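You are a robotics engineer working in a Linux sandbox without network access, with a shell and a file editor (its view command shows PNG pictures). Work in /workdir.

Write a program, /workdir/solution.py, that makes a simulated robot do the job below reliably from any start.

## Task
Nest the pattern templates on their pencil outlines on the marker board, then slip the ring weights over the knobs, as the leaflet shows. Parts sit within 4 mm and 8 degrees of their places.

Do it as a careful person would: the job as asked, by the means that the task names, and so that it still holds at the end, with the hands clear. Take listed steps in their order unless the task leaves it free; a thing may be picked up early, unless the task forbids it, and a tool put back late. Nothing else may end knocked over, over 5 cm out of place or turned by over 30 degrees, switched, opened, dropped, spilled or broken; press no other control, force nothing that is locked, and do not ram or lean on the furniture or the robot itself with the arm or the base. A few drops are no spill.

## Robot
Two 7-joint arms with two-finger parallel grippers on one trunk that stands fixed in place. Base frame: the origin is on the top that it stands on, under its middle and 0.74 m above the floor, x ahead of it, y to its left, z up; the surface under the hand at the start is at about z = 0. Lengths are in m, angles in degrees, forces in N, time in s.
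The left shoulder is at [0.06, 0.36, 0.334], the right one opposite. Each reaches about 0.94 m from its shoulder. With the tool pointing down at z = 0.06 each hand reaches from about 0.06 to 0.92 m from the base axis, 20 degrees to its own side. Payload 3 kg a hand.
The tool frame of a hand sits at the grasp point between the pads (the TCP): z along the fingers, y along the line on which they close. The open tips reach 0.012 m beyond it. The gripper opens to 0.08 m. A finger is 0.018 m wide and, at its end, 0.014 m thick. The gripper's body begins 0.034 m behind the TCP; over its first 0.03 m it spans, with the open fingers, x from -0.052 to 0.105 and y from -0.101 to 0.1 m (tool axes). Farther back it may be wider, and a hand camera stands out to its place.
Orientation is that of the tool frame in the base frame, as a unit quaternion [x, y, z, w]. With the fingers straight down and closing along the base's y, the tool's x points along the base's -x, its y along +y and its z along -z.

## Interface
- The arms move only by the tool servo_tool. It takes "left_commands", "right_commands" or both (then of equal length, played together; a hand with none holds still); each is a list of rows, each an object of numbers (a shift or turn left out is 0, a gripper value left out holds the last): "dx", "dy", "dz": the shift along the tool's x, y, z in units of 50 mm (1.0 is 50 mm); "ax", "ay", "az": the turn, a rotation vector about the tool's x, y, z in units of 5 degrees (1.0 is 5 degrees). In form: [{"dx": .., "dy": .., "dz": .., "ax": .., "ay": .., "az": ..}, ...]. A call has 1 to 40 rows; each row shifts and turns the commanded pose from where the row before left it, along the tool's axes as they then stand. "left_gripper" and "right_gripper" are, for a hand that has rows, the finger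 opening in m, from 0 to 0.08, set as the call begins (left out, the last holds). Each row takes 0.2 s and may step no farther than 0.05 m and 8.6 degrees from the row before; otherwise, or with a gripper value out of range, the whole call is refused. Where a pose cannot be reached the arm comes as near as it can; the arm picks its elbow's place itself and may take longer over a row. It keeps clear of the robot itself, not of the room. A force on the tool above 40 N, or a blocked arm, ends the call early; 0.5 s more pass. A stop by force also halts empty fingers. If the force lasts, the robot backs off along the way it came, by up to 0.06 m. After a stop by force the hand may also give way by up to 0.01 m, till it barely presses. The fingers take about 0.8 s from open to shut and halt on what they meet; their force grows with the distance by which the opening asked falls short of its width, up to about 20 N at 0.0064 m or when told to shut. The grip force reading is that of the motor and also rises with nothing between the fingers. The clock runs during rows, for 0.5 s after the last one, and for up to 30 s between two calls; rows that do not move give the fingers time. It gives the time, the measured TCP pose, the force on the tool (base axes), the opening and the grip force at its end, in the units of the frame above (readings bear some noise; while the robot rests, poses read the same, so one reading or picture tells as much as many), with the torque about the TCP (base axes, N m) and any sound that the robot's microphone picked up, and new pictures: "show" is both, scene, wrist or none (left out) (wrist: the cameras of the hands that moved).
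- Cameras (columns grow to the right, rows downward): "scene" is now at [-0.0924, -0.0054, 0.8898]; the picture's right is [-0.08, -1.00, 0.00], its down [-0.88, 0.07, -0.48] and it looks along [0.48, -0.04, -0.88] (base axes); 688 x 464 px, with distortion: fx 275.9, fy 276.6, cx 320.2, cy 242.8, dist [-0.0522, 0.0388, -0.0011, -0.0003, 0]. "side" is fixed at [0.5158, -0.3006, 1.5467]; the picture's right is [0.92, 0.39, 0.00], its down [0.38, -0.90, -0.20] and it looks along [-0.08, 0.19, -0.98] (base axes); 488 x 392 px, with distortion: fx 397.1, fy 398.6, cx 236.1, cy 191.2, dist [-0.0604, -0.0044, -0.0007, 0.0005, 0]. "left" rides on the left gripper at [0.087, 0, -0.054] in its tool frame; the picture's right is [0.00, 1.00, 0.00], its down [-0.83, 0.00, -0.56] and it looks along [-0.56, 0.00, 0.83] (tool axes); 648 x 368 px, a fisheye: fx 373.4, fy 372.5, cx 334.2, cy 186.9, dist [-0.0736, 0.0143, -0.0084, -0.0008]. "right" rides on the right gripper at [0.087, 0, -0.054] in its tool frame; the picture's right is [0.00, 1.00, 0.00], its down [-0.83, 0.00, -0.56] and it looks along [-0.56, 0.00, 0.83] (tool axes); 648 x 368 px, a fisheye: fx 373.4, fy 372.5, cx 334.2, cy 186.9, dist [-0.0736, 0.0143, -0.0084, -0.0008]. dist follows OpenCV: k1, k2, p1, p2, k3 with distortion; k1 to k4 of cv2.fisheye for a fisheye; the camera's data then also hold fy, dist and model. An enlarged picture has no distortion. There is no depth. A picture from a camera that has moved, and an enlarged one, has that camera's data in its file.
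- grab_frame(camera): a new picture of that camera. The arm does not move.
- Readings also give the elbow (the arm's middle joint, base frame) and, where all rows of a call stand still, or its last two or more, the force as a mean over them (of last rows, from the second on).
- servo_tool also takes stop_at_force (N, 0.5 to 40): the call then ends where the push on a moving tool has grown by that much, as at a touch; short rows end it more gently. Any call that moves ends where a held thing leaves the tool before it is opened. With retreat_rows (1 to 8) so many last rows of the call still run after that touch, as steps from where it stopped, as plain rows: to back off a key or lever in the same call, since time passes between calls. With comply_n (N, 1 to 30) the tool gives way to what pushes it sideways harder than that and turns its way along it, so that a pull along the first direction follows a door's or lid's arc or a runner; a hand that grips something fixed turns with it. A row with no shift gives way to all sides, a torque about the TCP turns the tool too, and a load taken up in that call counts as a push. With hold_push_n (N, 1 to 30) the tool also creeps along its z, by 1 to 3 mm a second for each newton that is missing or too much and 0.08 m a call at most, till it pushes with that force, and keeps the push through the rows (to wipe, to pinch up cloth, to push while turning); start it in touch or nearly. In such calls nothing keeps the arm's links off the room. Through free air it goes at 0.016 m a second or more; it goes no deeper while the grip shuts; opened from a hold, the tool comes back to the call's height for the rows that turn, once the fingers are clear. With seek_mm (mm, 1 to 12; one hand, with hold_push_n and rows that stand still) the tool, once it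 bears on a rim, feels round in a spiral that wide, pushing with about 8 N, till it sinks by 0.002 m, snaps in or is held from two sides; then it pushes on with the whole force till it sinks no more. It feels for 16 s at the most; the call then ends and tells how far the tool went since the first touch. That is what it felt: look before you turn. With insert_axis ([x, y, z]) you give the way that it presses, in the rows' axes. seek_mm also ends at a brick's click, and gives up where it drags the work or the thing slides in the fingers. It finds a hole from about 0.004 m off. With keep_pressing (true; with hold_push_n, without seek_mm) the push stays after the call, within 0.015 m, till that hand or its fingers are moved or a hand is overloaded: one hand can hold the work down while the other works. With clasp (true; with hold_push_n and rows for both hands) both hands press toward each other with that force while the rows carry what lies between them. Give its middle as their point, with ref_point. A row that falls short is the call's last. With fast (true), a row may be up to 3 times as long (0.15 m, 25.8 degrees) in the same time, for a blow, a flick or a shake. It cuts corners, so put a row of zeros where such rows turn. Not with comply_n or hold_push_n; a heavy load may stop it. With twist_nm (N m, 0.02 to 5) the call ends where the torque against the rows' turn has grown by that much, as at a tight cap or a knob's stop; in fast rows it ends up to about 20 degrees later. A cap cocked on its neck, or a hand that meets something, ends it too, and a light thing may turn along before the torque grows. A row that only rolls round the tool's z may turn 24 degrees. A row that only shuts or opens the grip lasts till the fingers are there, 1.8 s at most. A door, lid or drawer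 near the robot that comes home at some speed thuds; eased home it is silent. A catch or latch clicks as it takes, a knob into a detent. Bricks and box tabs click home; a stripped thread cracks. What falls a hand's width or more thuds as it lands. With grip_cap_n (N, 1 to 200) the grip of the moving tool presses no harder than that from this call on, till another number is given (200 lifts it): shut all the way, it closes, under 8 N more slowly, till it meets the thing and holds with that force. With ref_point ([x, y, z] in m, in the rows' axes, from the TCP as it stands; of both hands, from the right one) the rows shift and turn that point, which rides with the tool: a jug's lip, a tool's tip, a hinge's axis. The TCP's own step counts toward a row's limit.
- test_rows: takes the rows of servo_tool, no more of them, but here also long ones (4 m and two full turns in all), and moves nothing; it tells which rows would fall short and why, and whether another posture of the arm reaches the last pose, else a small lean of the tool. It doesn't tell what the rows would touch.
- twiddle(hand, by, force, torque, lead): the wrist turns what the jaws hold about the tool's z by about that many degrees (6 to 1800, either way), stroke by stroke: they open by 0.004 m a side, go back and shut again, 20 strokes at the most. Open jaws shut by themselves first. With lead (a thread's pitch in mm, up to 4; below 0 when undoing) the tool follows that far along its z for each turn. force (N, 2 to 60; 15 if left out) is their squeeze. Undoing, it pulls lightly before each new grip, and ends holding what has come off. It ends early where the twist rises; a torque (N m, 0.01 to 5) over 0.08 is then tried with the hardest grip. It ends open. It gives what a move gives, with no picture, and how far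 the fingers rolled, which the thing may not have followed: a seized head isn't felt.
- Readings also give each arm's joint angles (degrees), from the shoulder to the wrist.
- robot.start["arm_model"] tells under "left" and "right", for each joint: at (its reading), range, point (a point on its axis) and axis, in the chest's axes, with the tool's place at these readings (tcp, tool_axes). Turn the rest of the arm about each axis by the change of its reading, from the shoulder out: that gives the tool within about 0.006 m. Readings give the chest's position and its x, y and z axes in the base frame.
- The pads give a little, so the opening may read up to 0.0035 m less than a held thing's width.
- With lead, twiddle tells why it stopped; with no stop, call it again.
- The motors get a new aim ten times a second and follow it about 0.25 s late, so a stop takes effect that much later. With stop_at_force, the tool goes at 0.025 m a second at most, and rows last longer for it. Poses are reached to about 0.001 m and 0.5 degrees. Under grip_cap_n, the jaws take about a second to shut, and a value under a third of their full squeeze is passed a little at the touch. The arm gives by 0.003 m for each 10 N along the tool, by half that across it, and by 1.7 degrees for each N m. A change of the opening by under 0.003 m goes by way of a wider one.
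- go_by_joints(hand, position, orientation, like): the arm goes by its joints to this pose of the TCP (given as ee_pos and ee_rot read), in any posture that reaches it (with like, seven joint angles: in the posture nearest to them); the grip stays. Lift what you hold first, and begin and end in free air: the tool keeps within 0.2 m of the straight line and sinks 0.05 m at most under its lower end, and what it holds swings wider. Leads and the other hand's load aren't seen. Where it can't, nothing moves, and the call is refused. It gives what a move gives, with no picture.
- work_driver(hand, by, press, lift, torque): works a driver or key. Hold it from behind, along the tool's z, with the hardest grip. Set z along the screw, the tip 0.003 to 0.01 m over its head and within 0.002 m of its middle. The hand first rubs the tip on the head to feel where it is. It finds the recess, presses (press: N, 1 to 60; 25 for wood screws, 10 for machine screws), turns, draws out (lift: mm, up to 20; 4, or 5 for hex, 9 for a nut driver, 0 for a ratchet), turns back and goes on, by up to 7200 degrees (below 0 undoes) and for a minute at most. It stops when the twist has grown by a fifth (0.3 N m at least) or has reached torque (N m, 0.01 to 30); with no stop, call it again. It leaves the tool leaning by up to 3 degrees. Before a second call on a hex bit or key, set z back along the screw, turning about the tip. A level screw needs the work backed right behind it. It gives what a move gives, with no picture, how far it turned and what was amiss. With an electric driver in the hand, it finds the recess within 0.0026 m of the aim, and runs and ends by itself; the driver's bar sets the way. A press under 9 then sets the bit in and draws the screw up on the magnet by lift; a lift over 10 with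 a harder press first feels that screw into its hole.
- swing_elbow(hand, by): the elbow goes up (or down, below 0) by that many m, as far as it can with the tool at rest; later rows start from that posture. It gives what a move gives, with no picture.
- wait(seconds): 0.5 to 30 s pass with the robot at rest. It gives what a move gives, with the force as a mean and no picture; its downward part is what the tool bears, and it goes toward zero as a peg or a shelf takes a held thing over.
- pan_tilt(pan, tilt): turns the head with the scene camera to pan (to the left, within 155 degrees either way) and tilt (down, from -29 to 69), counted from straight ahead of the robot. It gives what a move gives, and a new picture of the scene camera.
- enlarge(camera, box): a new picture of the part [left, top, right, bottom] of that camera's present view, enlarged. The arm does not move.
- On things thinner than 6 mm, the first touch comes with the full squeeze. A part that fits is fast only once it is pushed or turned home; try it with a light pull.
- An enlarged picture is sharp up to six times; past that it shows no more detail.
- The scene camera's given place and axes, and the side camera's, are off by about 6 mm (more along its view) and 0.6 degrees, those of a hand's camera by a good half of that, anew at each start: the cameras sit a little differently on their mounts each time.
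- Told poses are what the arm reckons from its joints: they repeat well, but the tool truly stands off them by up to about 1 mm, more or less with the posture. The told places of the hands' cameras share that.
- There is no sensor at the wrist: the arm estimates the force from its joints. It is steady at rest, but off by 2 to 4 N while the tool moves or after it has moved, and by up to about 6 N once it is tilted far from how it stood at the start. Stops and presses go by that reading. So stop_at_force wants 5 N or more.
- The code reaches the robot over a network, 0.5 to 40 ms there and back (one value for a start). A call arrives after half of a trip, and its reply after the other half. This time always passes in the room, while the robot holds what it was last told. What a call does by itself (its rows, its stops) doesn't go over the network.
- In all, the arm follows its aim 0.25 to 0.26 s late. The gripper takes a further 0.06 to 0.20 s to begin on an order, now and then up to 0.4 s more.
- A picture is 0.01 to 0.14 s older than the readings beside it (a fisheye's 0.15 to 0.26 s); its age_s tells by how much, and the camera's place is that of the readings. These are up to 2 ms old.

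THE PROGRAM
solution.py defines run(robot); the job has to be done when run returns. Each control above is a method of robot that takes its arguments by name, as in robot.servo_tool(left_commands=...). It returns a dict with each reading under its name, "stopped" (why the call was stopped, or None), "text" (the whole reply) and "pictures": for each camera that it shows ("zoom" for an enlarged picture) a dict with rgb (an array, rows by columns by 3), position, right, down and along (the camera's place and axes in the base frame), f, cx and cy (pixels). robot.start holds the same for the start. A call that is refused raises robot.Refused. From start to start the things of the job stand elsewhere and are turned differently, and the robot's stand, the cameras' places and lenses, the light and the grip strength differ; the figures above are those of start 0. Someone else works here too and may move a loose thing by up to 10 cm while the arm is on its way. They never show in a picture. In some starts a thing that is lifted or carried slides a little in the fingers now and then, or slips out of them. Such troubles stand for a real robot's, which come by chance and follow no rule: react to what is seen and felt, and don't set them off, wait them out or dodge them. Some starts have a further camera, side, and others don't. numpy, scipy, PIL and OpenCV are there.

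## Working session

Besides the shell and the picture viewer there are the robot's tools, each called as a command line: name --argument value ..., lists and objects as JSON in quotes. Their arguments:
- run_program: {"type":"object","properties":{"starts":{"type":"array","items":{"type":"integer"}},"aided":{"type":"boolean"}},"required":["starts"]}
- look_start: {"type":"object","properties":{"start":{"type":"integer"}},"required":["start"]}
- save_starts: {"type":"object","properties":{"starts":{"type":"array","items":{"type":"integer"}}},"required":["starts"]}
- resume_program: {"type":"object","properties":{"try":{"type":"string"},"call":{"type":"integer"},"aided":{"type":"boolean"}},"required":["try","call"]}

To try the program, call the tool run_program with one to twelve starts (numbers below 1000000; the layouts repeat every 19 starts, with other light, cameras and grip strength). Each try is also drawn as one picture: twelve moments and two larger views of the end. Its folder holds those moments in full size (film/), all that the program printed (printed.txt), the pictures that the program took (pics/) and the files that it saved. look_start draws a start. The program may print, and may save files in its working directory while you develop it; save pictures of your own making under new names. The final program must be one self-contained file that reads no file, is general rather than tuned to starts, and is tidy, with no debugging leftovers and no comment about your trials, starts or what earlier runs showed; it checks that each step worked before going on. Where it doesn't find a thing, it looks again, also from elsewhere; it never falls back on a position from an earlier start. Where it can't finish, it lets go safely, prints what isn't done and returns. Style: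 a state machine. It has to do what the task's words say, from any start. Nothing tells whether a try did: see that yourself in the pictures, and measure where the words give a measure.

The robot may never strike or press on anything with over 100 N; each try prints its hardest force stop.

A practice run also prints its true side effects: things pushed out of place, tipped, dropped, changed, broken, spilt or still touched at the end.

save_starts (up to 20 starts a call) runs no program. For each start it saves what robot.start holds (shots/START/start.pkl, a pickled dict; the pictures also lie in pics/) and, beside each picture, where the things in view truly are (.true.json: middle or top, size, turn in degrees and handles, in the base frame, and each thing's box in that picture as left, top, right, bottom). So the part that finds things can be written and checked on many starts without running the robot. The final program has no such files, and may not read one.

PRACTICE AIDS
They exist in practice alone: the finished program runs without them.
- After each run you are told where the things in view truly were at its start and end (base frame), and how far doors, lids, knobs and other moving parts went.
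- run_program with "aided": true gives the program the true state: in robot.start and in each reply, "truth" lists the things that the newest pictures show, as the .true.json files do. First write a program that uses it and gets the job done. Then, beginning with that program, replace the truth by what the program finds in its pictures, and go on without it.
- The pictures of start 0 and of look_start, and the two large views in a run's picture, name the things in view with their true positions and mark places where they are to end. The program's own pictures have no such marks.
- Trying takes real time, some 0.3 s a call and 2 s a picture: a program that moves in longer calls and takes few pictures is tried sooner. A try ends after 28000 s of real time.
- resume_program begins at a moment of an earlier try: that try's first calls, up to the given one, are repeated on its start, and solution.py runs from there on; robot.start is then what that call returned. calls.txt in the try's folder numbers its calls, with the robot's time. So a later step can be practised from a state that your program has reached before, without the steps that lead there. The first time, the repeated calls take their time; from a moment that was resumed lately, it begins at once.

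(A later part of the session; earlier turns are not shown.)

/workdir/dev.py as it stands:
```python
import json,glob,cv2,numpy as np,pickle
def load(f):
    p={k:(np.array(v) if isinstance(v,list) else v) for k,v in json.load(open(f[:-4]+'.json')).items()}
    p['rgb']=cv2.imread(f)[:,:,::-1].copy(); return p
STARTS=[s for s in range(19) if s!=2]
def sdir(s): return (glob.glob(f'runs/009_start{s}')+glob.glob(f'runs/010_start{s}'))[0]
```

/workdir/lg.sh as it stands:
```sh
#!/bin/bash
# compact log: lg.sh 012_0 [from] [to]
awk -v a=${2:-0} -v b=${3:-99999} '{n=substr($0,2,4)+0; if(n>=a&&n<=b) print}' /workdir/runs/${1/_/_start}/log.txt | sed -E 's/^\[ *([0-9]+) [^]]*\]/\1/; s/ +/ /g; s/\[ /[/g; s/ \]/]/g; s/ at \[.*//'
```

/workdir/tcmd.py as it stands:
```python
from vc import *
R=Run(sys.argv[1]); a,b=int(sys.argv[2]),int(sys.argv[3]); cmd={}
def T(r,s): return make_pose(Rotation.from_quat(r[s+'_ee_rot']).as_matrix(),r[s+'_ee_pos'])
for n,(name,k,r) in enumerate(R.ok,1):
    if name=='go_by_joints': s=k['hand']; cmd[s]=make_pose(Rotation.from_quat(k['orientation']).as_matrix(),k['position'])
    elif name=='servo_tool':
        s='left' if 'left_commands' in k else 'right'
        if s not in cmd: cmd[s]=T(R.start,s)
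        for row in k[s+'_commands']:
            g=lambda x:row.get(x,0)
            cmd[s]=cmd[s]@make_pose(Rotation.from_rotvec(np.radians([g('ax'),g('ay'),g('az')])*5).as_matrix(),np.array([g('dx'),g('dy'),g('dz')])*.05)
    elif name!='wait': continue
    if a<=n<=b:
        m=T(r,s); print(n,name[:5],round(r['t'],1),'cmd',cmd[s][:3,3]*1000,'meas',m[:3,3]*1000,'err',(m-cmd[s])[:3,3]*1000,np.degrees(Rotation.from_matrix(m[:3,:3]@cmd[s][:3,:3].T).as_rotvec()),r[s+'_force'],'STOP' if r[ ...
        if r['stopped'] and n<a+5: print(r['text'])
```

run_program --starts '[5,14,1,3,6,9,10,11,13,15,16,18]'

```text
start 5: the program ran to its end; ended at 501 s after 362 calls; force stops 0; side effects: none; picture: runs/020_start5/film.png
truly, at the start (base frame, m): marker board middle [0.331, 0.159, 0.007], turned -92.0 degrees; pocket flap template middle [0.225, 0.572, 0.021], turned -90.0 degrees; pocket flap template middle [0.225, 0.418, 0.021], turned 90.0 degrees; diamond gusset template middle [0.108, -0.099, 0.015], turned 7.0 degrees; vent gusset template middle [0.572, -0.203, 0.015], turned -163.0 degrees; vent gusset template middle [0.221, -0.301, 0.021], turned -127.0 degrees; pocket flap template middle [0.312, 0.572, 0.021], turned 90.0 degrees; pocket flap template middle [0.349, 0.412, 0.021], turned -92.0 degrees; cuff template middle [0.318, -0.122, 0.021], turned -90.0 degrees; zip guard template middle [0.106, -0.229, 0.015], turned 95.0 degrees; placket template middle [0.407, -0.118, 0.021], turned -90.0 degrees; sleeve tab template middle [0.407, -0.272, 0.021], turned -90.0 degrees; ring weight middle [0.396, 0.719, 0.007], turned 160.0 degrees; ring weight middle [0.119, 0.585, 0.007], turned -13.0 degrees; ring weight middle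 [0.564, 0.602, 0.007], turned -167.0 degrees; ring weight middle [0.415, 0.399, 0.013], turned 89.0 degrees
truly, at the end (base frame, m): marker board middle [0.331, 0.159, 0.007], turned -92.0 degrees; pocket flap template middle [0.313, 0.228, 0.024], turned -92.0 degrees; pocket flap template middle [0.38, 0.413, 0.03], turned 43.0 degrees; diamond gusset template middle [0.279, 0.161, 0.024], turned -3.0 degrees; vent gusset template middle [0.284, 0.283, 0.024], turned 88.0 degrees; vent gusset template middle [0.274, 0.038, 0.024], turned -93.0 degrees; pocket flap template middle [0.251, 0.231, 0.024], turned 88.0 degrees; pocket flap template middle [0.246, 0.095, 0.024], turned 88.0 degrees; cuff template middle [0.318, -0.122, 0.021], turned -90.0 degrees; zip guard template middle [0.106, -0.229, 0.015], turned 95.0 degrees; placket template middle [0.407, -0.118, 0.021], turned -90.0 degrees; sleeve tab template middle [0.407, -0.272, 0.021], turned -90.0 degrees; ring weight middle [0.396, 0.719, 0.007], turned 160.0 degrees; ring weight middle [0.119, 0.585, 0.007], turned -13.0 degrees; ring weight middle [0.564, 0.602, 0.007], turned -167.0 degrees; ring weight middle [0.415, 0.399, 0.013], turned 89.0 degrees
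SET_DOWN: the vent gusset has shifted in the fingers
CARRY: the left arm did not finish its move (stopped (left hand): the held thing left the tool; the commanded pose is now the measured one)
GRASP: the left arm did not finish its move (stopped in row 5 (left hand): the force on the tool changed by as much as was asked; the commanded pose now lies on the row's line, as far along as the tool got)
GRASP: the left arm did not finish its move (stopped in row 5 (left hand): the force on the tool changed by as much as was asked; the commanded pose now lies on the row's line, as far along as the tool got)
GRASP: the left arm did not finish its move (stopped in row 5 (left hand): the force on the tool changed by as much as was asked; the commanded pose now lies on the row's line, as far along as the tool got)
Not done: pocket flap (step 4), zip guard (step 5), cuff (step 5), sleeve tab (step 6), placket (step 6), ring weight (step 7), ring weight (step 7), ring weight (step 7), ring weight (step 7), ring weight (step 7)

start 14: the program ran to its end; ended at 779 s after 531 calls; force stops 0; side effects: none; picture: runs/020_start14/film.png
truly, at the start (base frame, m): marker board middle [0.365, -0.093, 0.007], turned -89.0 degrees; pocket flap template middle [0.275, 0.322, 0.021], turned -90.0 degrees; pocket flap template middle [0.275, 0.168, 0.021], turned 90.0 degrees; diamond gusset template middle [0.408, -0.542, 0.021], turned -175.0 degrees; vent gusset template middle [0.139, -0.453, 0.015], turned 91.0 degrees; vent gusset template middle [0.166, -0.3, 0.015], turned 23.0 degrees; pocket flap template middle [0.362, 0.322, 0.021], turned 90.0 degrees; pocket flap template middle [0.156, 0.221, 0.015], turned 88.0 degrees; cuff template middle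 [0.368, -0.372, 0.021], turned -90.0 degrees; zip guard template middle [0.613, -0.404, 0.015], turned 30.0 degrees; placket template middle [0.457, -0.368, 0.021], turned -90.0 degrees; sleeve tab template middle [0.315, -0.642, 0.015], turned 171.0 degrees; ring weight middle [0.597, 0.205, 0.007], turned 127.0 degrees; ring weight middle [0.441, 0.189, 0.013], turned -1.0 degrees; ring weight middle [0.371, 0.472, 0.007], turned 81.0 degrees; ring weight middle [0.149, 0.055, 0.007], turned 157.0 degrees
truly, at the end (base frame, m): marker board middle [0.365, -0.093, 0.007], turned -89.0 degrees; pocket flap template middle [0.343, -0.025, 0.024], turned -89.0 degrees; pocket flap template middle [0.282, -0.027, 0.024], turned 91.0 degrees; diamond gusset template middle [0.314, -0.094, 0.024], turned -89.0 degrees; vent gusset template middle [0.312, 0.028, 0.024], turned 92.0 degrees; vent gusset template middle [0.316, -0.216, 0.024], turned -89.0 degrees; pocket flap template middle [0.284, -0.163, 0.024], turned 91.0 degrees; pocket flap template middle [0.345, -0.162, 0.024], turned -89.0 degrees; cuff template middle [0.406, -0.045, 0.026], turned -88.0 degrees; zip guard template middle [0.408, -0.18, 0.024], turned -89.0 degrees; placket template middle [0.459, -0.368, 0.021], turned -90.0 degrees; sleeve tab template middle [0.315, -0.642, 0.015], turned 171.0 degrees; ring weight middle [0.597, 0.205, 0.007], turned 127.0 degrees; ring weight middle [0.441, 0.189, 0.013], turned -1.0 degrees; ring weight middle [0.371, 0.472, 0.007], turned 81.0 degrees; ring weight middle [0.149, 0.055, 0.007], turned 157.0 degrees
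CARRY: the left arm did not finish its move (stopped (left hand): the held thing left the tool; the commanded pose is now the measured one)
GRASP: the right arm did not finish its move (out of reach)
SET_DOWN: the vent gusset has shifted in the fingers
CARRY: the left arm did not finish its move (stopped (left hand): the held thing left the tool; the commanded pose is now the measured one)
CARRY: the right arm did not finish its move (stopped (right hand): the held thing left the tool; the commanded pose is now the measured one)
RELEASE: the cuff does not sit in its place
RELEASE: the cuff does not sit in its place
RELEASE: the cuff does not sit in its place
Not done: cuff (step 5), sleeve tab (step 6), placket (step 6), ring weight (step 7), ring weight (step 7), ring weight (step 7), ring weight (step 7), ring weight (step 7)

start 1: the program ran to its end; ended at 594 s after 411 calls; force stops 0; side effects: none; picture: runs/020_start1/film.png
truly, at the start (base frame, m): marker board middle [0.355, -0.09, 0.007], turned -90.0 degrees; pocket flap template middle [0.275, 0.322, 0.021], turned -90.0 degrees; pocket flap template middle [0.194, 0.155, 0.015], turned 89.0 degrees; diamond gusset template middle [0.167, -0.208, 0.015], turned 9.0 degrees; vent gusset template middle [0.135, -0.605, 0.015], turned -70.0 degrees; vent gusset template middle [0.555, -0.496, 0.015], turned 27.0 degrees; pocket flap template middle [0.393, 0.357, 0.021], turned -175.0 degrees; pocket flap template middle [0.362, 0.168, 0.021], turned -90.0 degrees; cuff template middle [0.368, -0.372, 0.021], turned -90.0 degrees; zip guard template middle [0.358, -0.522, 0.021], turned -170.0 degrees; placket template middle [0.457, -0.368, 0.021], turned -90.0 degrees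; sleeve tab template middle [0.457, -0.522, 0.021], turned -90.0 degrees; ring weight middle [0.435, 0.207, 0.013], turned -159.0 degrees; ring weight middle [0.521, 0.212, 0.007], turned 158.0 degrees; ring weight middle [0.641, 0.276, 0.007], turned -58.0 degrees; ring weight middle [0.287, 0.211, 0.013], turned -117.0 degrees
truly, at the end (base frame, m): marker board middle [0.355, -0.09, 0.007], turned -90.0 degrees; pocket flap template middle [0.333, -0.158, 0.024], turned -90.0 degrees; pocket flap template middle [0.333, -0.022, 0.024], turned -90.0 degrees; diamond gusset template middle [0.303, -0.09, 0.024], turned 0.0 degrees; vent gusset template middle [0.303, -0.212, 0.024], turned -90.0 degrees; vent gusset template middle [0.303, 0.032, 0.024], turned 90.0 degrees; pocket flap template middle [0.272, -0.021, 0.024], turned 90.0 degrees; pocket flap template middle [0.272, -0.158, 0.024], turned 90.0 degrees; cuff template middle [0.395, -0.044, 0.024], turned -90.0 degrees; zip guard template middle [0.395, -0.181, 0.024], turned -90.0 degrees; placket template middle [0.447, -0.039, 0.024], turned -90.0 degrees; sleeve tab template middle [0.447, -0.167, 0.024], turned -90.0 degrees; ring weight middle [0.272, -0.021, 0.02], turned 171.0 degrees; ring weight middle [0.334, -0.022, 0.02], turned 128.0 degrees; ring weight middle [0.273, -0.158, 0.02], turned -118.0 degrees; ring weight middle [0.334, -0.158, 0.02], turned 52.0 degrees
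All parts are in place.

start 3: the program ran to its end; ended at 654 s after 436 calls; force stops 0; side effects: none; picture: runs/020_start3/film.png
truly, at the start (base frame, m): marker board middle [0.343, -0.092, 0.007], turned -91.0 degrees; pocket flap template middle [0.275, 0.322, 0.021], turned -90.0 degrees; pocket flap template middle [0.275, 0.168, 0.021], turned 90.0 degrees; diamond gusset template middle [0.263, -0.395, 0.021], turned 50.0 degrees; vent gusset template middle [0.424, -0.561, 0.021], turned -67.0 degrees; vent gusset template middle [0.323, -0.519, 0.021], turned -155.0 degrees; pocket flap template middle [0.362, 0.322, 0.021], turned 90.0 degrees; pocket flap template middle [0.362, 0.168, 0.021], turned -90.0 degrees; cuff template middle [0.368, -0.372, 0.021], turned -90.0 degrees; zip guard template middle [0.314, -0.646, 0.015], turned -169.0 degrees; placket template middle [0.457, -0.368, 0.021], turned -90.0 degrees; sleeve tab template middle [0.654, -0.442, 0.015], turned 122.0 degrees; ring weight middle [0.414, 0.471, 0.007], turned 131.0 degrees; ring weight middle [0.111, 0.216, 0.007], turned -18.0 degrees; ring weight middle [0.438, 0.15, 0.013], turned 124.0 degrees; ring weight middle [0.557, 0.177, 0.007], turned -152.0 degrees
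truly, at the end (base frame, m): marker board middle [0.343, -0.092, 0.007], turned -91.0 degrees; pocket flap template middle [0.321, -0.16, 0.024], turned -90.0 degrees; pocket flap template middle [0.261, -0.023, 0.024], turned 89.0 degrees; diamond gusset template middle [0.291, -0.091, 0.024], turned 89.0 degrees; vent gusset template middle [0.292, 0.031, 0.024], turned 90.0 degrees; vent gusset template middle [0.29, -0.213, 0.024], turned -90.0 degrees; pocket flap template middle [0.26, -0.159, 0.024], turned 89.0 degrees; pocket flap template middle [0.322, -0.023, 0.024], turned -90.0 degrees; cuff template middle [0.384, -0.046, 0.024], turned -91.0 degrees; zip guard template middle [0.382, -0.183, 0.024], turned -91.0 degrees; placket template middle [0.436, -0.041, 0.024], turned -91.0 degrees; sleeve tab template middle [0.434, -0.17, 0.024], turned -90.0 degrees; ring weight middle [0.322, -0.023, 0.02], turned 50.0 degrees; ring weight middle [0.384, -0.046, 0.02], turned 1.0 degrees; ring weight middle [0.262, -0.022, 0.02], turned 113.0 degrees; ring weight middle [0.26, -0.159, 0.02], turned -163.0 degrees
APPROACH: the pocket flap is not where it was
All parts are in place.

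start 6: the program ran to its end; ended at 431 s after 303 calls; force stops 0; side effects: none; picture: runs/020_start6/film.png
truly, at the start (base frame, m): marker board middle [0.345, 0.106, 0.007], turned -93.0 degrees; pocket flap template middle [0.275, 0.522, 0.021], turned -90.0 degrees; pocket flap template middle [0.275, 0.368, 0.021], turned 90.0 degrees; diamond gusset template middle [0.333, -0.101, 0.021], turned 8.0 degrees; vent gusset template middle [0.34, -0.312, 0.021], turned 44.0 degrees; vent gusset template middle [0.119, -0.115, 0.015], turned -75.0 degrees; pocket flap template middle [0.362, 0.522, 0.021], turned 90.0 degrees; pocket flap template middle [0.362, 0.368, 0.021], turned -90.0 degrees; cuff template middle [0.638, -0.231, 0.015], turned -102.0 degrees; zip guard template middle [0.075, -0.234, 0.015], turned 34.0 degrees; placket template middle [0.258, -0.165, 0.021], turned 91.0 degrees; sleeve tab template middle [0.457, -0.322, 0.021], turned -90.0 degrees; ring weight middle [0.428, 0.652, 0.007], turned -123.0 degrees; ring weight middle [0.447, 0.442, 0.013], turned 156.0 degrees; ring weight middle [0.549, 0.543, 0.007], turned 145.0 degrees; ring weight middle [0.59, 0.443, 0.007], turned -89.0 degrees
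truly, at the end (base frame, m): marker board middle [0.345, 0.106, 0.007], turned -93.0 degrees; pocket flap template middle [0.327, 0.178, 0.024], turned -92.0 degrees; pocket flap template middle [0.322, 0.043, 0.024], turned -93.0 degrees; diamond gusset template middle [0.292, 0.109, 0.024], turned -3.0 degrees; vent gusset template middle [0.299, 0.23, 0.024], turned 87.0 degrees; vent gusset template middle [0.288, -0.015, 0.024], turned -93.0 degrees; pocket flap template middle [0.266, 0.178, 0.024], turned 87.0 degrees; pocket flap template middle [0.259, 0.042, 0.024], turned 87.0 degrees; cuff template middle [0.638, -0.231, 0.015], turned -102.0 degrees; zip guard template middle [0.38, 0.014, 0.024], turned -93.0 degrees; placket template middle [0.258, -0.165, 0.021], turned 91.0 degrees; sleeve tab template middle [0.457, -0.322, 0.021], turned -90.0 degrees; ring weight middle [0.428, 0.652, 0.007], turned -123.0 degrees; ring weight middle [0.447, 0.442, 0.013], turned 156.0 degrees; ring weight middle [0.549, 0.543, 0.007], turned 145.0 degrees; ring weight middle [0.59, 0.443, 0.007], turned -89.0 degrees
APPROACH: it found no way there; nothing moved
SET_DOWN: the right arm did not finish its move (stopped in row 24 (right hand): the force on the tool changed by as much as was asked; the commanded pose now lies on the row's line, as far along as the tool got)
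CARRY: the zip guard cannot be set down as it is held
CARRY: the zip guard cannot be set down as it is held
Not done: zip guard (step 5), cuff (step 5), sleeve tab (step 6), placket (step 6), ring weight (step 7), ring weight (step 7), ring weight (step 7), ring weight (step 7), ring weight (step 7)

start 9: the program ran to its end; ended at 674 s after 454 calls; force stops 0; side effects: none; picture: runs/020_start9/film.png
truly, at the start (base frame, m): marker board middle [0.296, 0.154, 0.007], turned -90.0 degrees; pocket flap template middle [0.043, 0.52, 0.015], turned 56.0 degrees; pocket flap template middle [0.225, 0.418, 0.021], turned 90.0 degrees; diamond gusset template middle [0.271, -0.294, 0.021], turned 173.0 degrees; vent gusset template middle [0.245, -0.06, 0.021], turned -119.0 degrees; vent gusset template middle [0.391, -0.246, 0.021], turned -74.0 degrees; pocket flap template middle [0.574, 0.555, 0.015], turned -48.0 degrees; pocket flap template middle [0.312, 0.418, 0.021], turned -90.0 degrees; cuff template middle [0.318, -0.122, 0.021], turned -90.0 degrees; zip guard template middle [0.548, -0.205, 0.015], turned 92.0 degrees; placket template middle [0.407, -0.118, 0.021], turned -90.0 degrees; sleeve tab template middle [0.407, -0.365, 0.015], turned 179.0 degrees; ring weight middle [0.423, 0.467, 0.013], turned -157.0 degrees; ring weight middle [0.254, 0.533, 0.013], turned 52.0 degrees; ring weight middle [0.35, 0.706, 0.007], turned -102.0 degrees; ring weight middle [0.403, 0.381, 0.013], turned -90.0 degrees
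truly, at the end (base frame, m): marker board middle [0.296, 0.154, 0.007], turned -90.0 degrees; pocket flap template middle [0.274, 0.222, 0.024], turned -89.0 degrees; pocket flap template middle [0.274, 0.085, 0.024], turned -90.0 degrees; diamond gusset template middle [0.244, 0.153, 0.024], turned -179.0 degrees; vent gusset template middle [0.244, 0.275, 0.024], turned 90.0 degrees; vent gusset template middle [0.244, 0.031, 0.024], turned -89.0 degrees; pocket flap template middle [0.213, 0.221, 0.024], turned 90.0 degrees; pocket flap template middle [0.214, 0.085, 0.024], turned 91.0 degrees; cuff template middle [0.336, 0.2, 0.024], turned -90.0 degrees; zip guard template middle [0.336, 0.063, 0.024], turned -90.0 degrees; placket template middle [0.388, 0.205, 0.024], turned -90.0 degrees; sleeve tab template middle [0.388, 0.077, 0.024], turned -90.0 degrees; ring weight middle [0.213, 0.085, 0.02], turned 164.0 degrees; ring weight middle [0.213, 0.221, 0.02], turned -27.0 degrees; ring weight middle [0.274, 0.085, 0.02], turned -61.0 degrees; ring weight middle [0.274, 0.223, 0.02], turned -60.0 degrees
APPROACH: the pocket flap is not where it was
All parts are in place.

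start 10: the program ran to its end; ended at 633 s after 432 calls; force stops 0; side effects: none; picture: runs/020_start10/film.png
truly, at the start (base frame, m): marker board middle [0.342, -0.09, 0.007], turned -90.0 degrees; pocket flap template middle [0.266, 0.319, 0.021], turned -89.0 degrees; pocket flap template middle [0.268, 0.165, 0.021], turned 91.0 degrees; diamond gusset template middle [0.387, -0.352, 0.021], turned 78.0 degrees; vent gusset template middle [0.283, -0.287, 0.021], turned -60.0 degrees; vent gusset template middle [0.208, -0.637, 0.015], turned 121.0 degrees; pocket flap template middle [0.352, 0.321, 0.021], turned 91.0 degrees; pocket flap template middle [0.355, 0.167, 0.021], turned -89.0 degrees; cuff template middle [0.174, -0.47, 0.015], turned 109.0 degrees; zip guard template middle [0.316, -0.512, 0.021], turned -142.0 degrees; placket template middle [0.457, -0.368, 0.021], turned -90.0 degrees; sleeve tab template middle [0.457, -0.522, 0.021], turned -90.0 degrees; ring weight middle [0.568, 0.237, 0.007], turned -76.0 degrees; ring weight middle [0.541, 0.374, 0.007], turned -57.0 degrees; ring weight middle [0.456, 0.151, 0.013], turned -145.0 degrees; ring weight middle [0.601, 0.14, 0.007], turned -19.0 degrees
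truly, at the end (base frame, m): marker board middle [0.342, -0.09, 0.007], turned -90.0 degrees; pocket flap template middle [0.32, -0.158, 0.024], turned -90.0 degrees; pocket flap template middle [0.259, -0.021, 0.024], turned 89.0 degrees; diamond gusset template middle [0.29, -0.09, 0.024], turned 90.0 degrees; vent gusset template middle [0.291, 0.032, 0.024], turned 90.0 degrees; vent gusset template middle [0.289, -0.212, 0.024], turned -90.0 degrees; pocket flap template middle [0.32, -0.021, 0.024], turned -90.0 degrees; pocket flap template middle [0.259, -0.158, 0.024], turned 89.0 degrees; cuff template middle [0.382, -0.045, 0.024], turned -90.0 degrees; zip guard template middle [0.382, -0.181, 0.024], turned -90.0 degrees; placket template middle [0.434, -0.039, 0.024], turned -91.0 degrees; sleeve tab template middle [0.433, -0.167, 0.024], turned -90.0 degrees; ring weight middle [0.258, -0.021, 0.02], turned -117.0 degrees; ring weight middle [0.32, -0.02, 0.02], turned -88.0 degrees; ring weight middle [0.258, -0.158, 0.02], turned 175.0 degrees; ring weight middle [0.381, -0.045, 0.02], turned -119.0 degrees
CARRY: the right arm did not finish its move (stopped (right hand): the held thing left the tool; the commanded pose is now the measured one)
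All parts are in place.

start 11: the program ran to its end; ended at 748 s after 501 calls; force stops 0; side effects: none; picture: runs/020_start11/film.png
truly, at the start (base frame, m): marker board middle [0.25, 0.155, 0.007], turned -7.0 degrees; pocket flap template middle [0.225, 0.572, 0.021], turned -90.0 degrees; pocket flap template middle [0.276, 0.406, 0.021], turned -3.0 degrees; diamond gusset template middle [0.23, -0.07, 0.021], turned -70.0 degrees; vent gusset template middle [0.497, -0.092, 0.015], turned 51.0 degrees; vent gusset template middle [0.428, -0.391, 0.015], turned -103.0 degrees; pocket flap template middle [0.327, 0.709, 0.015], turned 176.0 degrees; pocket flap template middle [0.095, 0.528, 0.015], turned 66.0 degrees; cuff template middle [0.318, -0.122, 0.021], turned -90.0 degrees; zip guard template middle [0.05, -0.115, 0.015], turned -83.0 degrees; placket template middle [0.407, -0.118, 0.021], turned -90.0 degrees; sleeve tab template middle [0.493, -0.207, 0.015], turned 110.0 degrees; ring weight middle [0.573, 0.487, 0.007], turned -167.0 degrees; ring weight middle [0.495, 0.447, 0.007], turned 100.0 degrees; ring weight middle [0.389, 0.578, 0.013], turned 180.0 degrees; ring weight middle [0.297, 0.508, 0.013], turned 94.0 degrees
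truly, at the end (base frame, m): marker board middle [0.25, 0.155, 0.007], turned -7.0 degrees; pocket flap template middle [0.173, 0.081, 0.024], turned 174.0 degrees; pocket flap template middle [0.31, 0.065, 0.024], turned 174.0 degrees; diamond gusset template middle [0.244, 0.103, 0.024], turned -97.0 degrees; vent gusset template middle [0.122, 0.118, 0.024], turned 174.0 degrees; vent gusset template middle [0.365, 0.089, 0.024], turned -7.0 degrees; pocket flap template middle [0.316, 0.126, 0.024], turned -7.0 degrees; pocket flap template middle [0.179, 0.142, 0.024], turned -7.0 degrees; cuff template middle [0.209, 0.2, 0.024], turned -7.0 degrees; zip guard template middle [0.345, 0.184, 0.024], turned -7.0 degrees; placket template middle [0.211, 0.251, 0.024], turned -7.0 degrees; sleeve tab template middle [0.338, 0.237, 0.024], turned -7.0 degrees; ring weight middle [0.21, 0.2, 0.02], turned 6.0 degrees; ring weight middle [0.31, 0.064, 0.02], turned 33.0 degrees; ring weight middle [0.172, 0.081, 0.02], turned 113.0 degrees; ring weight middle [0.179, 0.142, 0.02], turned -13.0 degrees
CARRY: the left arm did not finish its move (stopped (left hand): the held thing left the tool; the commanded pose is now the measured one)
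CARRY: the left arm did not finish its move (stopped (left hand): the held thing left the tool; the commanded pose is now the measured one)
All parts are in place.

start 13: the program ran to its end; ended at 635 s after 425 calls; force stops 0; side effects: none; picture: runs/020_start13/film.png
truly, at the start (base frame, m): marker board middle [0.353, -0.095, 0.007], turned -87.0 degrees; pocket flap template middle [0.262, 0.33, 0.021], turned -91.0 degrees; pocket flap template middle [0.259, 0.176, 0.021], turned 89.0 degrees; diamond gusset template middle [0.284, -0.497, 0.021], turned 170.0 degrees; vent gusset template middle [0.123, -0.466, 0.015], turned -155.0 degrees; vent gusset template middle [0.341, -0.661, 0.015], turned 96.0 degrees; pocket flap template middle [0.349, 0.328, 0.021], turned 89.0 degrees; pocket flap template middle [0.346, 0.174, 0.021], turned -91.0 degrees; cuff template middle [0.368, -0.372, 0.021], turned -90.0 degrees; zip guard template middle [0.368, -0.533, 0.021], turned -90.0 degrees; placket template middle [0.457, -0.368, 0.021], turned -90.0 degrees; sleeve tab template middle [0.573, -0.566, 0.015], turned -52.0 degrees; ring weight middle [0.596, 0.426, 0.007], turned -6.0 degrees; ring weight middle [0.654, 0.217, 0.007], turned 171.0 degrees; ring weight middle [0.317, 0.478, 0.007], turned 16.0 degrees; ring weight middle [0.428, 0.308, 0.013], turned -89.0 degrees
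truly, at the end (base frame, m): marker board middle [0.353, -0.095, 0.007], turned -87.0 degrees; pocket flap template middle [0.336, -0.165, 0.024], turned -87.0 degrees; pocket flap template middle [0.267, -0.031, 0.024], turned 92.0 degrees; diamond gusset template middle [0.301, -0.098, 0.024], turned -87.0 degrees; vent gusset template middle [0.307, -0.22, 0.024], turned -88.0 degrees; vent gusset template middle [0.295, 0.025, 0.024], turned 92.0 degrees; pocket flap template middle [0.329, -0.028, 0.024], turned -87.0 degrees; pocket flap template middle [0.275, -0.167, 0.024], turned 93.0 degrees; cuff template middle [0.391, -0.047, 0.024], turned -87.0 degrees; zip guard template middle [0.398, -0.184, 0.024], turned -87.0 degrees; placket template middle [0.443, -0.039, 0.024], turned -87.0 degrees; sleeve tab template middle [0.449, -0.167, 0.024], turned -87.0 degrees; ring weight middle [0.274, -0.168, 0.02], turned -92.0 degrees; ring weight middle [0.328, -0.028, 0.02], turned 13.0 degrees; ring weight middle [0.391, -0.047, 0.02], turned 49.0 degrees; ring weight middle [0.266, -0.031, 0.02], turned -126.0 degrees
All parts are in place.

start 15: the program ran to its end; ended at 654 s after 445 calls; force stops 0; side effects: none; picture: runs/020_start15/film.png
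truly, at the start (base frame, m): marker board middle [0.37, -0.087, 0.007], turned -89.0 degrees; pocket flap template middle [0.274, 0.352, 0.021], turned -98.0 degrees; pocket flap template middle [0.254, 0.199, 0.021], turned 82.0 degrees; diamond gusset template middle [0.203, -0.569, 0.015], turned -123.0 degrees; vent gusset template middle [0.269, -0.372, 0.021], turned -123.0 degrees; vent gusset template middle [0.174, -0.452, 0.015], turned -140.0 degrees; pocket flap template middle [0.36, 0.34, 0.021], turned 82.0 degrees; pocket flap template middle [0.34, 0.188, 0.021], turned -98.0 degrees; cuff template middle [0.146, -0.161, 0.015], turned 90.0 degrees; zip guard template middle [0.389, -0.53, 0.021], turned 96.0 degrees; placket template middle [0.403, -0.323, 0.021], turned 8.0 degrees; sleeve tab template middle [0.5, -0.645, 0.015], turned -16.0 degrees; ring weight middle [0.439, 0.322, 0.013], turned 93.0 degrees; ring weight middle [0.653, 0.266, 0.007], turned 92.0 degrees; ring weight middle [0.444, 0.154, 0.013], turned 49.0 degrees; ring weight middle [0.552, 0.18, 0.007], turned -92.0 degrees
truly, at the end (base frame, m): marker board middle [0.37, -0.087, 0.007], turned -89.0 degrees; pocket flap template middle [0.35, -0.155, 0.024], turned -89.0 degrees; pocket flap template middle [0.348, -0.019, 0.024], turned -89.0 degrees; diamond gusset template middle [0.318, -0.088, 0.024], turned -88.0 degrees; vent gusset template middle [0.317, 0.034, 0.024], turned 91.0 degrees; vent gusset template middle [0.32, -0.209, 0.024], turned -89.0 degrees; pocket flap template middle [0.288, -0.156, 0.024], turned 91.0 degrees; pocket flap template middle [0.287, -0.018, 0.024], turned 91.0 degrees; cuff template middle [0.409, -0.041, 0.024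], turned -90.0 degrees; zip guard template middle [0.411, -0.177, 0.024], turned -89.0 degrees; placket template middle [0.461, -0.036, 0.024], turned -89.0 degrees; sleeve tab template middle [0.463, -0.163, 0.024], turned -89.0 degrees; ring weight middle [0.287, -0.017, 0.02], turned 54.0 degrees; ring weight middle [0.288, -0.156, 0.02], turned 42.0 degrees; ring weight middle [0.409, -0.041, 0.02], turned 29.0 degrees; ring weight middle [0.348, -0.019, 0.02], turned -179.0 degrees
All parts are in place.

start 16: the program ran to its end; ended at 892 s after 592 calls; force stops 0; side effects: none; picture: runs/020_start16/film.png
truly, at the start (base frame, m): marker board middle [0.283, -0.004, 0.007], turned 176.0 degrees; pocket flap template middle [0.275, 0.422, 0.021], turned -90.0 degrees; pocket flap template middle [0.275, 0.268, 0.021], turned 90.0 degrees; diamond gusset template middle [0.156, -0.246, 0.015], turned 143.0 degrees; vent gusset template middle [0.297, -0.189, 0.021], turned 83.0 degrees; vent gusset template middle [0.625, -0.434, 0.015], turned -58.0 degrees; pocket flap template middle [0.362, 0.422, 0.021], turned 90.0 degrees; pocket flap template middle [0.362, 0.268, 0.021], turned -90.0 degrees; cuff template middle [0.368, -0.272, 0.021], turned -90.0 degrees; zip guard template middle [0.276, -0.535, 0.015], turned -30.0 degrees; placket template middle [0.457, -0.268, 0.021], turned -90.0 degrees; sleeve tab template middle [0.423, -0.515, 0.015], turned 179.0 degrees; ring weight middle [0.57, 0.289, 0.007], turned 2.0 degrees; ring weight middle [0.585, 0.541, 0.007], turned -169.0 degrees; ring weight middle [0.649, 0.44, 0.007], turned -171.0 degrees; ring weight middle [0.435, 0.321, 0.013], turned -108.0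 degrees
truly, at the end (base frame, m): marker board middle [0.283, -0.004, 0.007], turned 176.0 degrees; pocket flap template middle [0.214, 0.021, 0.024], turned 177.0 degrees; pocket flap template middle [0.352, 0.012, 0.024], turned 176.0 degrees; diamond gusset template middle [0.286, 0.048, 0.024], turned 176.0 degrees; vent gusset template middle [0.164, 0.057, 0.024], turned 176.0 degrees; vent gusset template middle [0.408, 0.039, 0.024], turned -5.0 degrees; pocket flap template middle [0.22, 0.083, 0.024], turned -4.0 degrees; pocket flap template middle [0.356, 0.073, 0.024], turned -4.0 degrees; cuff template middle [0.325, -0.047, 0.024], turned 176.0 degrees; zip guard template middle [0.189, -0.038, 0.024], turned 176.0 degrees; placket template middle [0.327, -0.099, 0.024], turned 177.0 degrees; sleeve tab template middle [0.2, -0.09, 0.024], turned 176.0 degrees; ring weight middle [0.22, 0.084, 0.02], turned 78.0 degrees; ring weight middle [0.326, -0.047, 0.02], turned 128.0 degrees; ring weight middle [0.214, 0.021, 0.02], turned 131.0 degrees; ring weight middle [0.356, 0.074, 0.02], turned -175.0 degrees
CARRY: the left arm did not finish its move (stopped (left hand): the held thing left the tool; the commanded pose is now the measured one)
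CARRY: the left arm did not finish its move (stopped (left hand): the held thing left the tool; the commanded pose is now the measured one)
CARRY: the left arm did not finish its move (stopped (left hand): the held thing left the tool; the commanded pose is now the measured one)
All parts are in place.

start 18: the program ran to its end; ended at 31 s after 34 calls; force stops 0; side effects: none; picture: runs/020_start18/film.png
truly, at the start (base frame, m): marker board middle [0.311, 0.11, 0.007], turned 176.0 degrees; pocket flap template middle [0.306, 0.505, 0.021], turned -174.0 degrees; pocket flap template middle [0.275, 0.368, 0.021], turned 90.0 degrees; diamond gusset template middle [0.528, -0.2, 0.015], turned 93.0 degrees; vent gusset template middle [0.094, -0.103, 0.015], turned -168.0 degrees; vent gusset template middle [0.506, -0.416, 0.015], turned 124.0 degrees; pocket flap template middle [0.623, 0.452, 0.015], turned 87.0 degrees; pocket flap template middle [0.409, 0.325, 0.021], turned 3.0 degrees; cuff template middle [0.368, -0.172, 0.021], turned -90.0 degrees; zip guard template middle [0.284, -0.333, 0.021], turned -106.0 degrees; placket template middle [0.457, -0.168, 0.021], turned -90.0 degrees; sleeve tab template middle [0.137, -0.234, 0.015], turned 101.0 degrees; ring weight middle [0.462, 0.478, 0.013], turned -99.0 degrees; ring weight middle [0.551, 0.653, 0.007], turned 116.0 degrees; ring weight middle [0.385, 0.662, 0.007], turned 114.0 degrees; ring weight middle [0.537, 0.374, 0.007], turned -52.0 degrees
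truly, at the end (base frame, m): marker board middle [0.311, 0.11, 0.007], turned 176.0 degrees; pocket flap template middle [0.306, 0.505, 0.021], turned -174.0 degrees; pocket flap template middle [0.275, 0.368, 0.021], turned 90.0 degrees; diamond gusset template middle [0.528, -0.2, 0.015], turned 93.0 degrees; vent gusset template middle [0.094, -0.103, 0.015], turned -168.0 degrees; vent gusset template middle [0.506, -0.416, 0.015], turned 124.0 degrees; pocket flap template middle [0.623, 0.452, 0.015], turned 87.0 degrees; pocket flap template middle [0.409, 0.325, 0.021], turned 3.0 degrees; cuff template middle [0.368, -0.172, 0.021], turned -90.0 degrees; zip guard template middle [0.284, -0.333, 0.021], turned -106.0 degrees; placket template middle [0.457, -0.168, 0.021], turned -90.0 degrees; sleeve tab template middle [0.137, -0.234, 0.015], turned 101.0 degrees; ring weight middle [0.462, 0.478, 0.013], turned -99.0 degrees; ring weight middle [0.551, 0.653, 0.007], turned 116.0 degrees; ring weight middle [0.385, 0.662, 0.007], turned 114.0 degrees; ring weight middle [0.537, 0.374, 0.007], turned -52.0 degrees
SURVEY: the board's outlines are not clear
SURVEY: the board's outlines are not clear
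SURVEY: the board's outlines are not clear
SURVEY: the board's outlines are not clear
Not done: pocket flap (step 2), pocket flap (step 2), vent gusset (step 3), vent gusset (step 3), diamond gusset (step 3), pocket flap (step 4), pocket flap (step 4), zip guard (step 5), cuff (step 5), sleeve tab (step 6), placket (step 6), ring weight (step 7), ring weight (step 7), ring weight (step 7), ring weight (step 7), ring weight (step 7)
```

```bash
cd /workdir
awk '/PRINT CARRY/{f=1} f' runs/020_start5/log.txt | grep "measure\|PLAN\|PRINT\|SEEK" | sed -E 's/^\[ *([0-9]+) [^]]*\]/\1/; s/ +/ /g' | cut -c1-190 | head -24; echo; ./lg.sh 020_18 | head -20 | cut -c1-150
```

```text
256 PRINT CARRY: the left arm did not finish its move (stopped (left hand): the held thing left the tool; the commanded pose is now the measured one)
270 SEEK v270 sup 0.52 d [-0. -0. -0.01] [-0. 0. -0.]
270 SEEK v270 sup 0.99 d [-0.56 1.04 9.31] [-16.62 -2.33 0.46]
270 measure v270 pocket flap [0.54, 0.3] face 1.00 c 0.79 d [ 1.62 2.76 15.31] [-16.62 -2.33 1.5 ] at [386.69 403.69 18.31] [-16.62 -2.33 37.5 ]
272 SEEK v272 sup 0.16 d [-1.42 2.38 -0.01] [-0.01 0.01 -2.33]
272 SEEK v272 sup 0.62 d [-0.6 -1.35 -6.66] [ 0.84 3.1 -1.74]
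272 measure v272 pocket flap [0.5, 0.12] face -1.00 NONE
274 SEEK v274 sup 0.46 d [-0.01 -0.01 -0. ] [ 0. -0. -0.01]
274 SEEK v274 sup 0.41 d [ 0.28 -19.27 -2.74] [-42.38 -0.22 -0.13]
274 measure v274 placket [0.53, 0.47] face -1.00 NONE
278 SEEK v278 sup 0.49 d [ 0.04 2.95 -0. ] [-0.01 -0. 0.06]
278 SEEK v278 sup 0.55 d [1.85 7.62 0.39] [13.39 5.41 -2.3 ]
278 measure v278 placket [0.53, 0.47] face -1.00 NONE
280 SEEK v280 sup 0.43 d [ 9.25 0.04 -0.01] [-0. 0.01 -0.03]
280 SEEK v280 sup 0.76 d [ 2.97 -13.39 -5.16] [-46.65 -5.34 -2.64]
280 measure v280 placket [0.28, 0.37] face -1.00 NONE
286 PLAN pocket flap left cost 2.00 lean 22 from [386.69 403.69 18.31] to [306.89 91.06] slot [ -1. 5. -14. 158. 46. 39. -13.]
290 SEEK v290 sup 0.46 d [ 0.14 3.69 -0.01] [ 0. -0. 3.92]
290 SEEK v290 sup 0.99 d [0.48 0.13 8.98] [-18.36 -2.81 -0.17]
290 measure v290 pocket flap [0.31, 0.16] face 0.99 c 0.79 d [-0.9 -0.08 -0.35] [-1.73 -0.48 -0.06] at [386.1 403.01 17.97] [-18.35 -2.81 37.59]
291 PRINT GRASP: the left arm did not finish its move (stopped in row 5 (left hand): the force on the tool changed by as much as was asked; the commanded pose now lies on the row's line, as 
306 SEEK v306 sup 0.48 d [-0.01 0.01 -0. ] [-0. 0. -0.]
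306 SEEK v306 sup 0.19 d [-1.07 2.65 -3.81] [ 4.15 -0.26 -1.55]
306 measure v306 pocket flap [0.51, 0.16] face -1.00 NONE

0 RAISE_HANDS
2 arrival [0.2 -0.6 0.8] [0. -0.11 0.]
3 go left [379.7 298.72 439.27] [21. -29. -10. 129. -0. 100. 13.] dq 1.3
4 go right [379.7 -298.88 439.27] [21. -29. -10. 129. 0. 100. 13.] dq 1.5
4 SURVEY
10 board v10 sup 0.24 d [2.31 -2.29 2.07] [0.03 -0.01 -0.16]
10 board v10 sup 0.23 d [-2.28 2.32 2.09] [-0.05 0.05 -0.18]
10 PRINT SURVEY: the board's outlines are not clear
10 RECOVER
10 RAISE_HANDS
11 go right [370.52 -298.88 439.27] [21. -30. -10. 130. 0. 101. 14.] dq 1.7
12 go left [370.03 298.72 439.27] [21. -30. -10. 130. 0. 101. 14.] dq 1.5
12 SURVEY
18 board v18 sup 0.24 d [2.46 -2.69 1.96] [0.04 -0.02 -0.18]
18 board v18 sup 0.23 d [-2.43 2.71 1.97] [-0.05 0.06 -0.2]
18 PRINT SURVEY: the board's outlines are not clear
18 RECOVER
18 RAISE_HANDS
19 go left [392.23 298.72 439.27] [21. -26. -10. 127. 0. 100. 13.] dq 1.5
20 go right [396.21 -298.88 439.27] [21. -26. -10. 126. -0. 100. 12.] dq 1.2
```

```bash
cd /workdir && python3 tcmd.py 020_5 290 292 | cut -c1-200 | head -3; python3 vc.py 020_5 270 290 020_18 6 10 && echo ok
```

```text
291 servo 404.4 cmd [381.15 407.79  38.48] meas [381.5 407.6  62.2] err [ 0.35 -0.19 23.72] [ 0.44 -0.01 -0.16] [-0.3, -0.1, -0.2] STOP
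t: 404.4
left_ee_pos: [0.3815, 0.4076, 0.0622]
270 seek 0.99 94 94 [386.69 403.69  18.31 -16.62  -2.33  37.5 ]
290 seek 0.99 66 66 [386.1  403.01  17.97 -18.35  -2.81  37.59]
10 board 0.24 145 592 [307.86 122.45   2.07   0.03  -0.01 175.84]
ok
```

View /tmp/a.png

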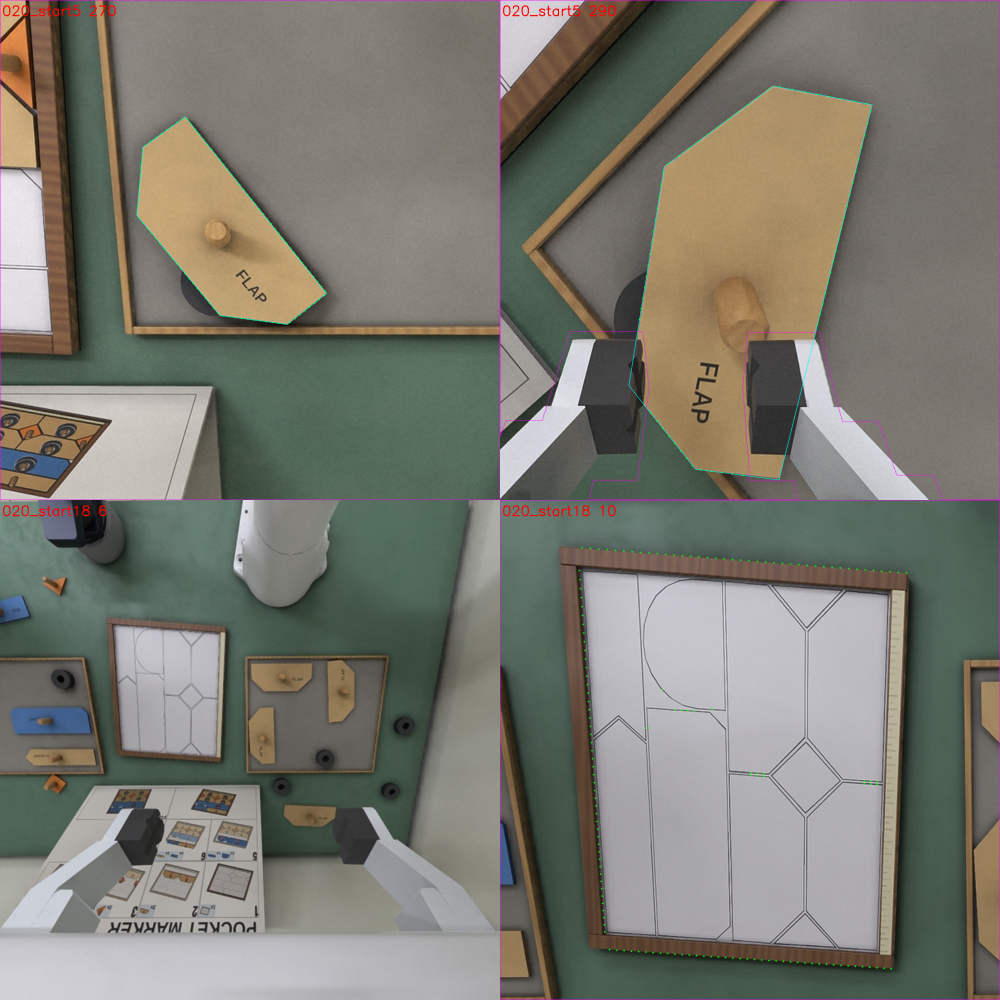

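```bash
cd /workdir && ./lg.sh 020_6 | awk '/PLAN zip/{f=1} f' | grep -v "recognise\|SEEK\|NONE\| board " | cut -c1-200 | head -48; grep "PLAN zip" runs/020_start6/log.txt | cut -c25-200
```

```text
240 PLAN zip guard right cost 9.16 lean 53 from [76.04 -232.52 -0.] to [349.02 -133.2] SPARE [50. 5. 18. 169. 12. 59. 3.]
240 APPROACH
242 go left [446.03 224.66 267.77] [24. -9. 7. 138. -27. 71. -44.] dq 0.8
243 go left [379.7 490. 439.27] [-21. -25. 3. 126. -6. 99. -19.] dq 1.2
244 REFUSED go_by_joints it found no way there; nothing moved [76.04 -232.52 75.21] [50. 5. 18. 169. 12. 59. 3.]
245 go right [267.25 -156.67 215.39] [30. -11. 10. 148. 8. 79. 7.] dq 0.6
245 REFUSED go_by_joints it found no way there; nothing moved [76.04 -232.52 75.21] [50. 5. 18. 169. 12. 59. 3.]
246 go right [167.66 -168.5 130.02] [40. -3. 14. 159. 10. 69. 5.] dq 3.7
246 REFUSED go_by_joints it found no way there; nothing moved [76.04 -232.52 75.21] [50. 5. 18. 169. 12. 59. 3.]
247 go right [118.7 -194.2 98.74] [43. 1. 18. 164. 11. 64. 4.] dq 3.8
247 REFUSED go_by_joints it found no way there; nothing moved [76.04 -232.52 75.21] [50. 5. 18. 169. 12. 59. 3.]
247 PRINT APPROACH: it found no way there; nothing moved
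247 RECOVER
249 SURVEY
250 go right [378.91 -270. 439.27] [10. -27. 3. 128. 5. 100. 12.] dq 0.2
257 FIND_PARTS
273 LOOSE 9 ['cuff', 'plac', 'ring', 'ring', 'ring', 'ring', 'ring', 'slee', 'zip ']
273 CHOOSE
273 INSPECT
274 go right [357.82 127.9 228.88] [59. 29. -0. 91. 0. 90. 0.] dq 1.8
277 SEAT pocket flap [1.0] face 1.00 [0.02 0. 0.] [0. -0. 0.09] misfit 0.11
277 SEAT pocket flap [1.0] face 1.00 [-0.11 0.36 0.] [0. -0. 0.07] misfit 0.47
277 SEAT vent gusset [0.93] face 1.00 [-0.72 0.28 0.] [-0. -0. 0.45] misfit 0.99
277 SEAT vent gusset [0.9] face 1.00 [-0.29 0.35 0.] [-0. -0. -0.16] misfit 0.49
277 SEAT diamond gusset [0.99] face 1.00 [-1.06 0.04 0.] [-0. -0. -0.01] misfit 1.06
277 SEAT pocket flap [0.93] face 1.00 [0.26 0.17 0.] [0. 0. -0.33] misfit 0.71
277 SEAT pocket flap [1.0] face 1.00 [0.07 0.06 0.] [-0. -0. -0.12] misfit 0.24
277 CHOOSE
277 PLAN zip guard right cost 9.87 lean 57 from [76.04 -232.52 -0.] to [380.82 13.66] slot [10. 16. 56. 165. -8. 64. 15.]
277 APPROACH
279 go right [194.83 -140.26 153.41] [28. 9. 38. 144. -13. 86. -1.] dq 1.0
280 go right [77.67 -229.11 77.45] [10. 16. 56. 165. -8. 64. 15.] dq 1.2
282 measure v282 zip guard [0.7, 0.19] face 0.90 c 0.70 d [-1.46 -0.95 0.] [0. 0. -0.99]
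282 GRASP
285 CARRY
286 go right [197.76 -140.66 77.53] [13. 19. 27. 148. 17. 68. 15.] dq 0.3
287 go right [382.31 10.66 77.2] [12. 27. 22. 135. 77. 48. 26.] dq 1.5
287 SET_DOWN
289 load v289 sup 0.00 d [-0. 0. 0.] [-0. 0. -0.]
289 LOAD vs goal [8.91 4.68 45.07] [14.76 -24.25 -2.82] misfit 16.45 w 13.0 F 2.4
290 servo_tool stopped in row 24 (right hand): the force on the tool changed by as much as was asked; the commanded pose now lies on the row's line, as far along as the tool got []
290 PRINT SET_DOWN: the right arm did not finish its move (stopped in row 24 (right hand): the force on the tool changed by as much as was asked; the commanded pose now lies on the row's line, as far 
290 RECOVER
293 CARRY
293 PRINT CARRY: the zip guard cannot be set down as it is held
293 RECOVER
295 CARRY
295 PRINT CARRY: the zip guard cannot be set down as it is held
   PLAN zip guard right cost 9.16 lean 53 from [  76.04 -232.52   -0.  ] to [ 349.02 -133.2 ] SPARE [ 50.   5.  18. 169.  12.  59.   3.]
   PLAN zip guard right cost 9.87 lean 57 from [  76.04 -232.52   -0.  ] to [380.82  13.66] slot [ 10.  16.  56. 165.  -8.  64.  15.]
```

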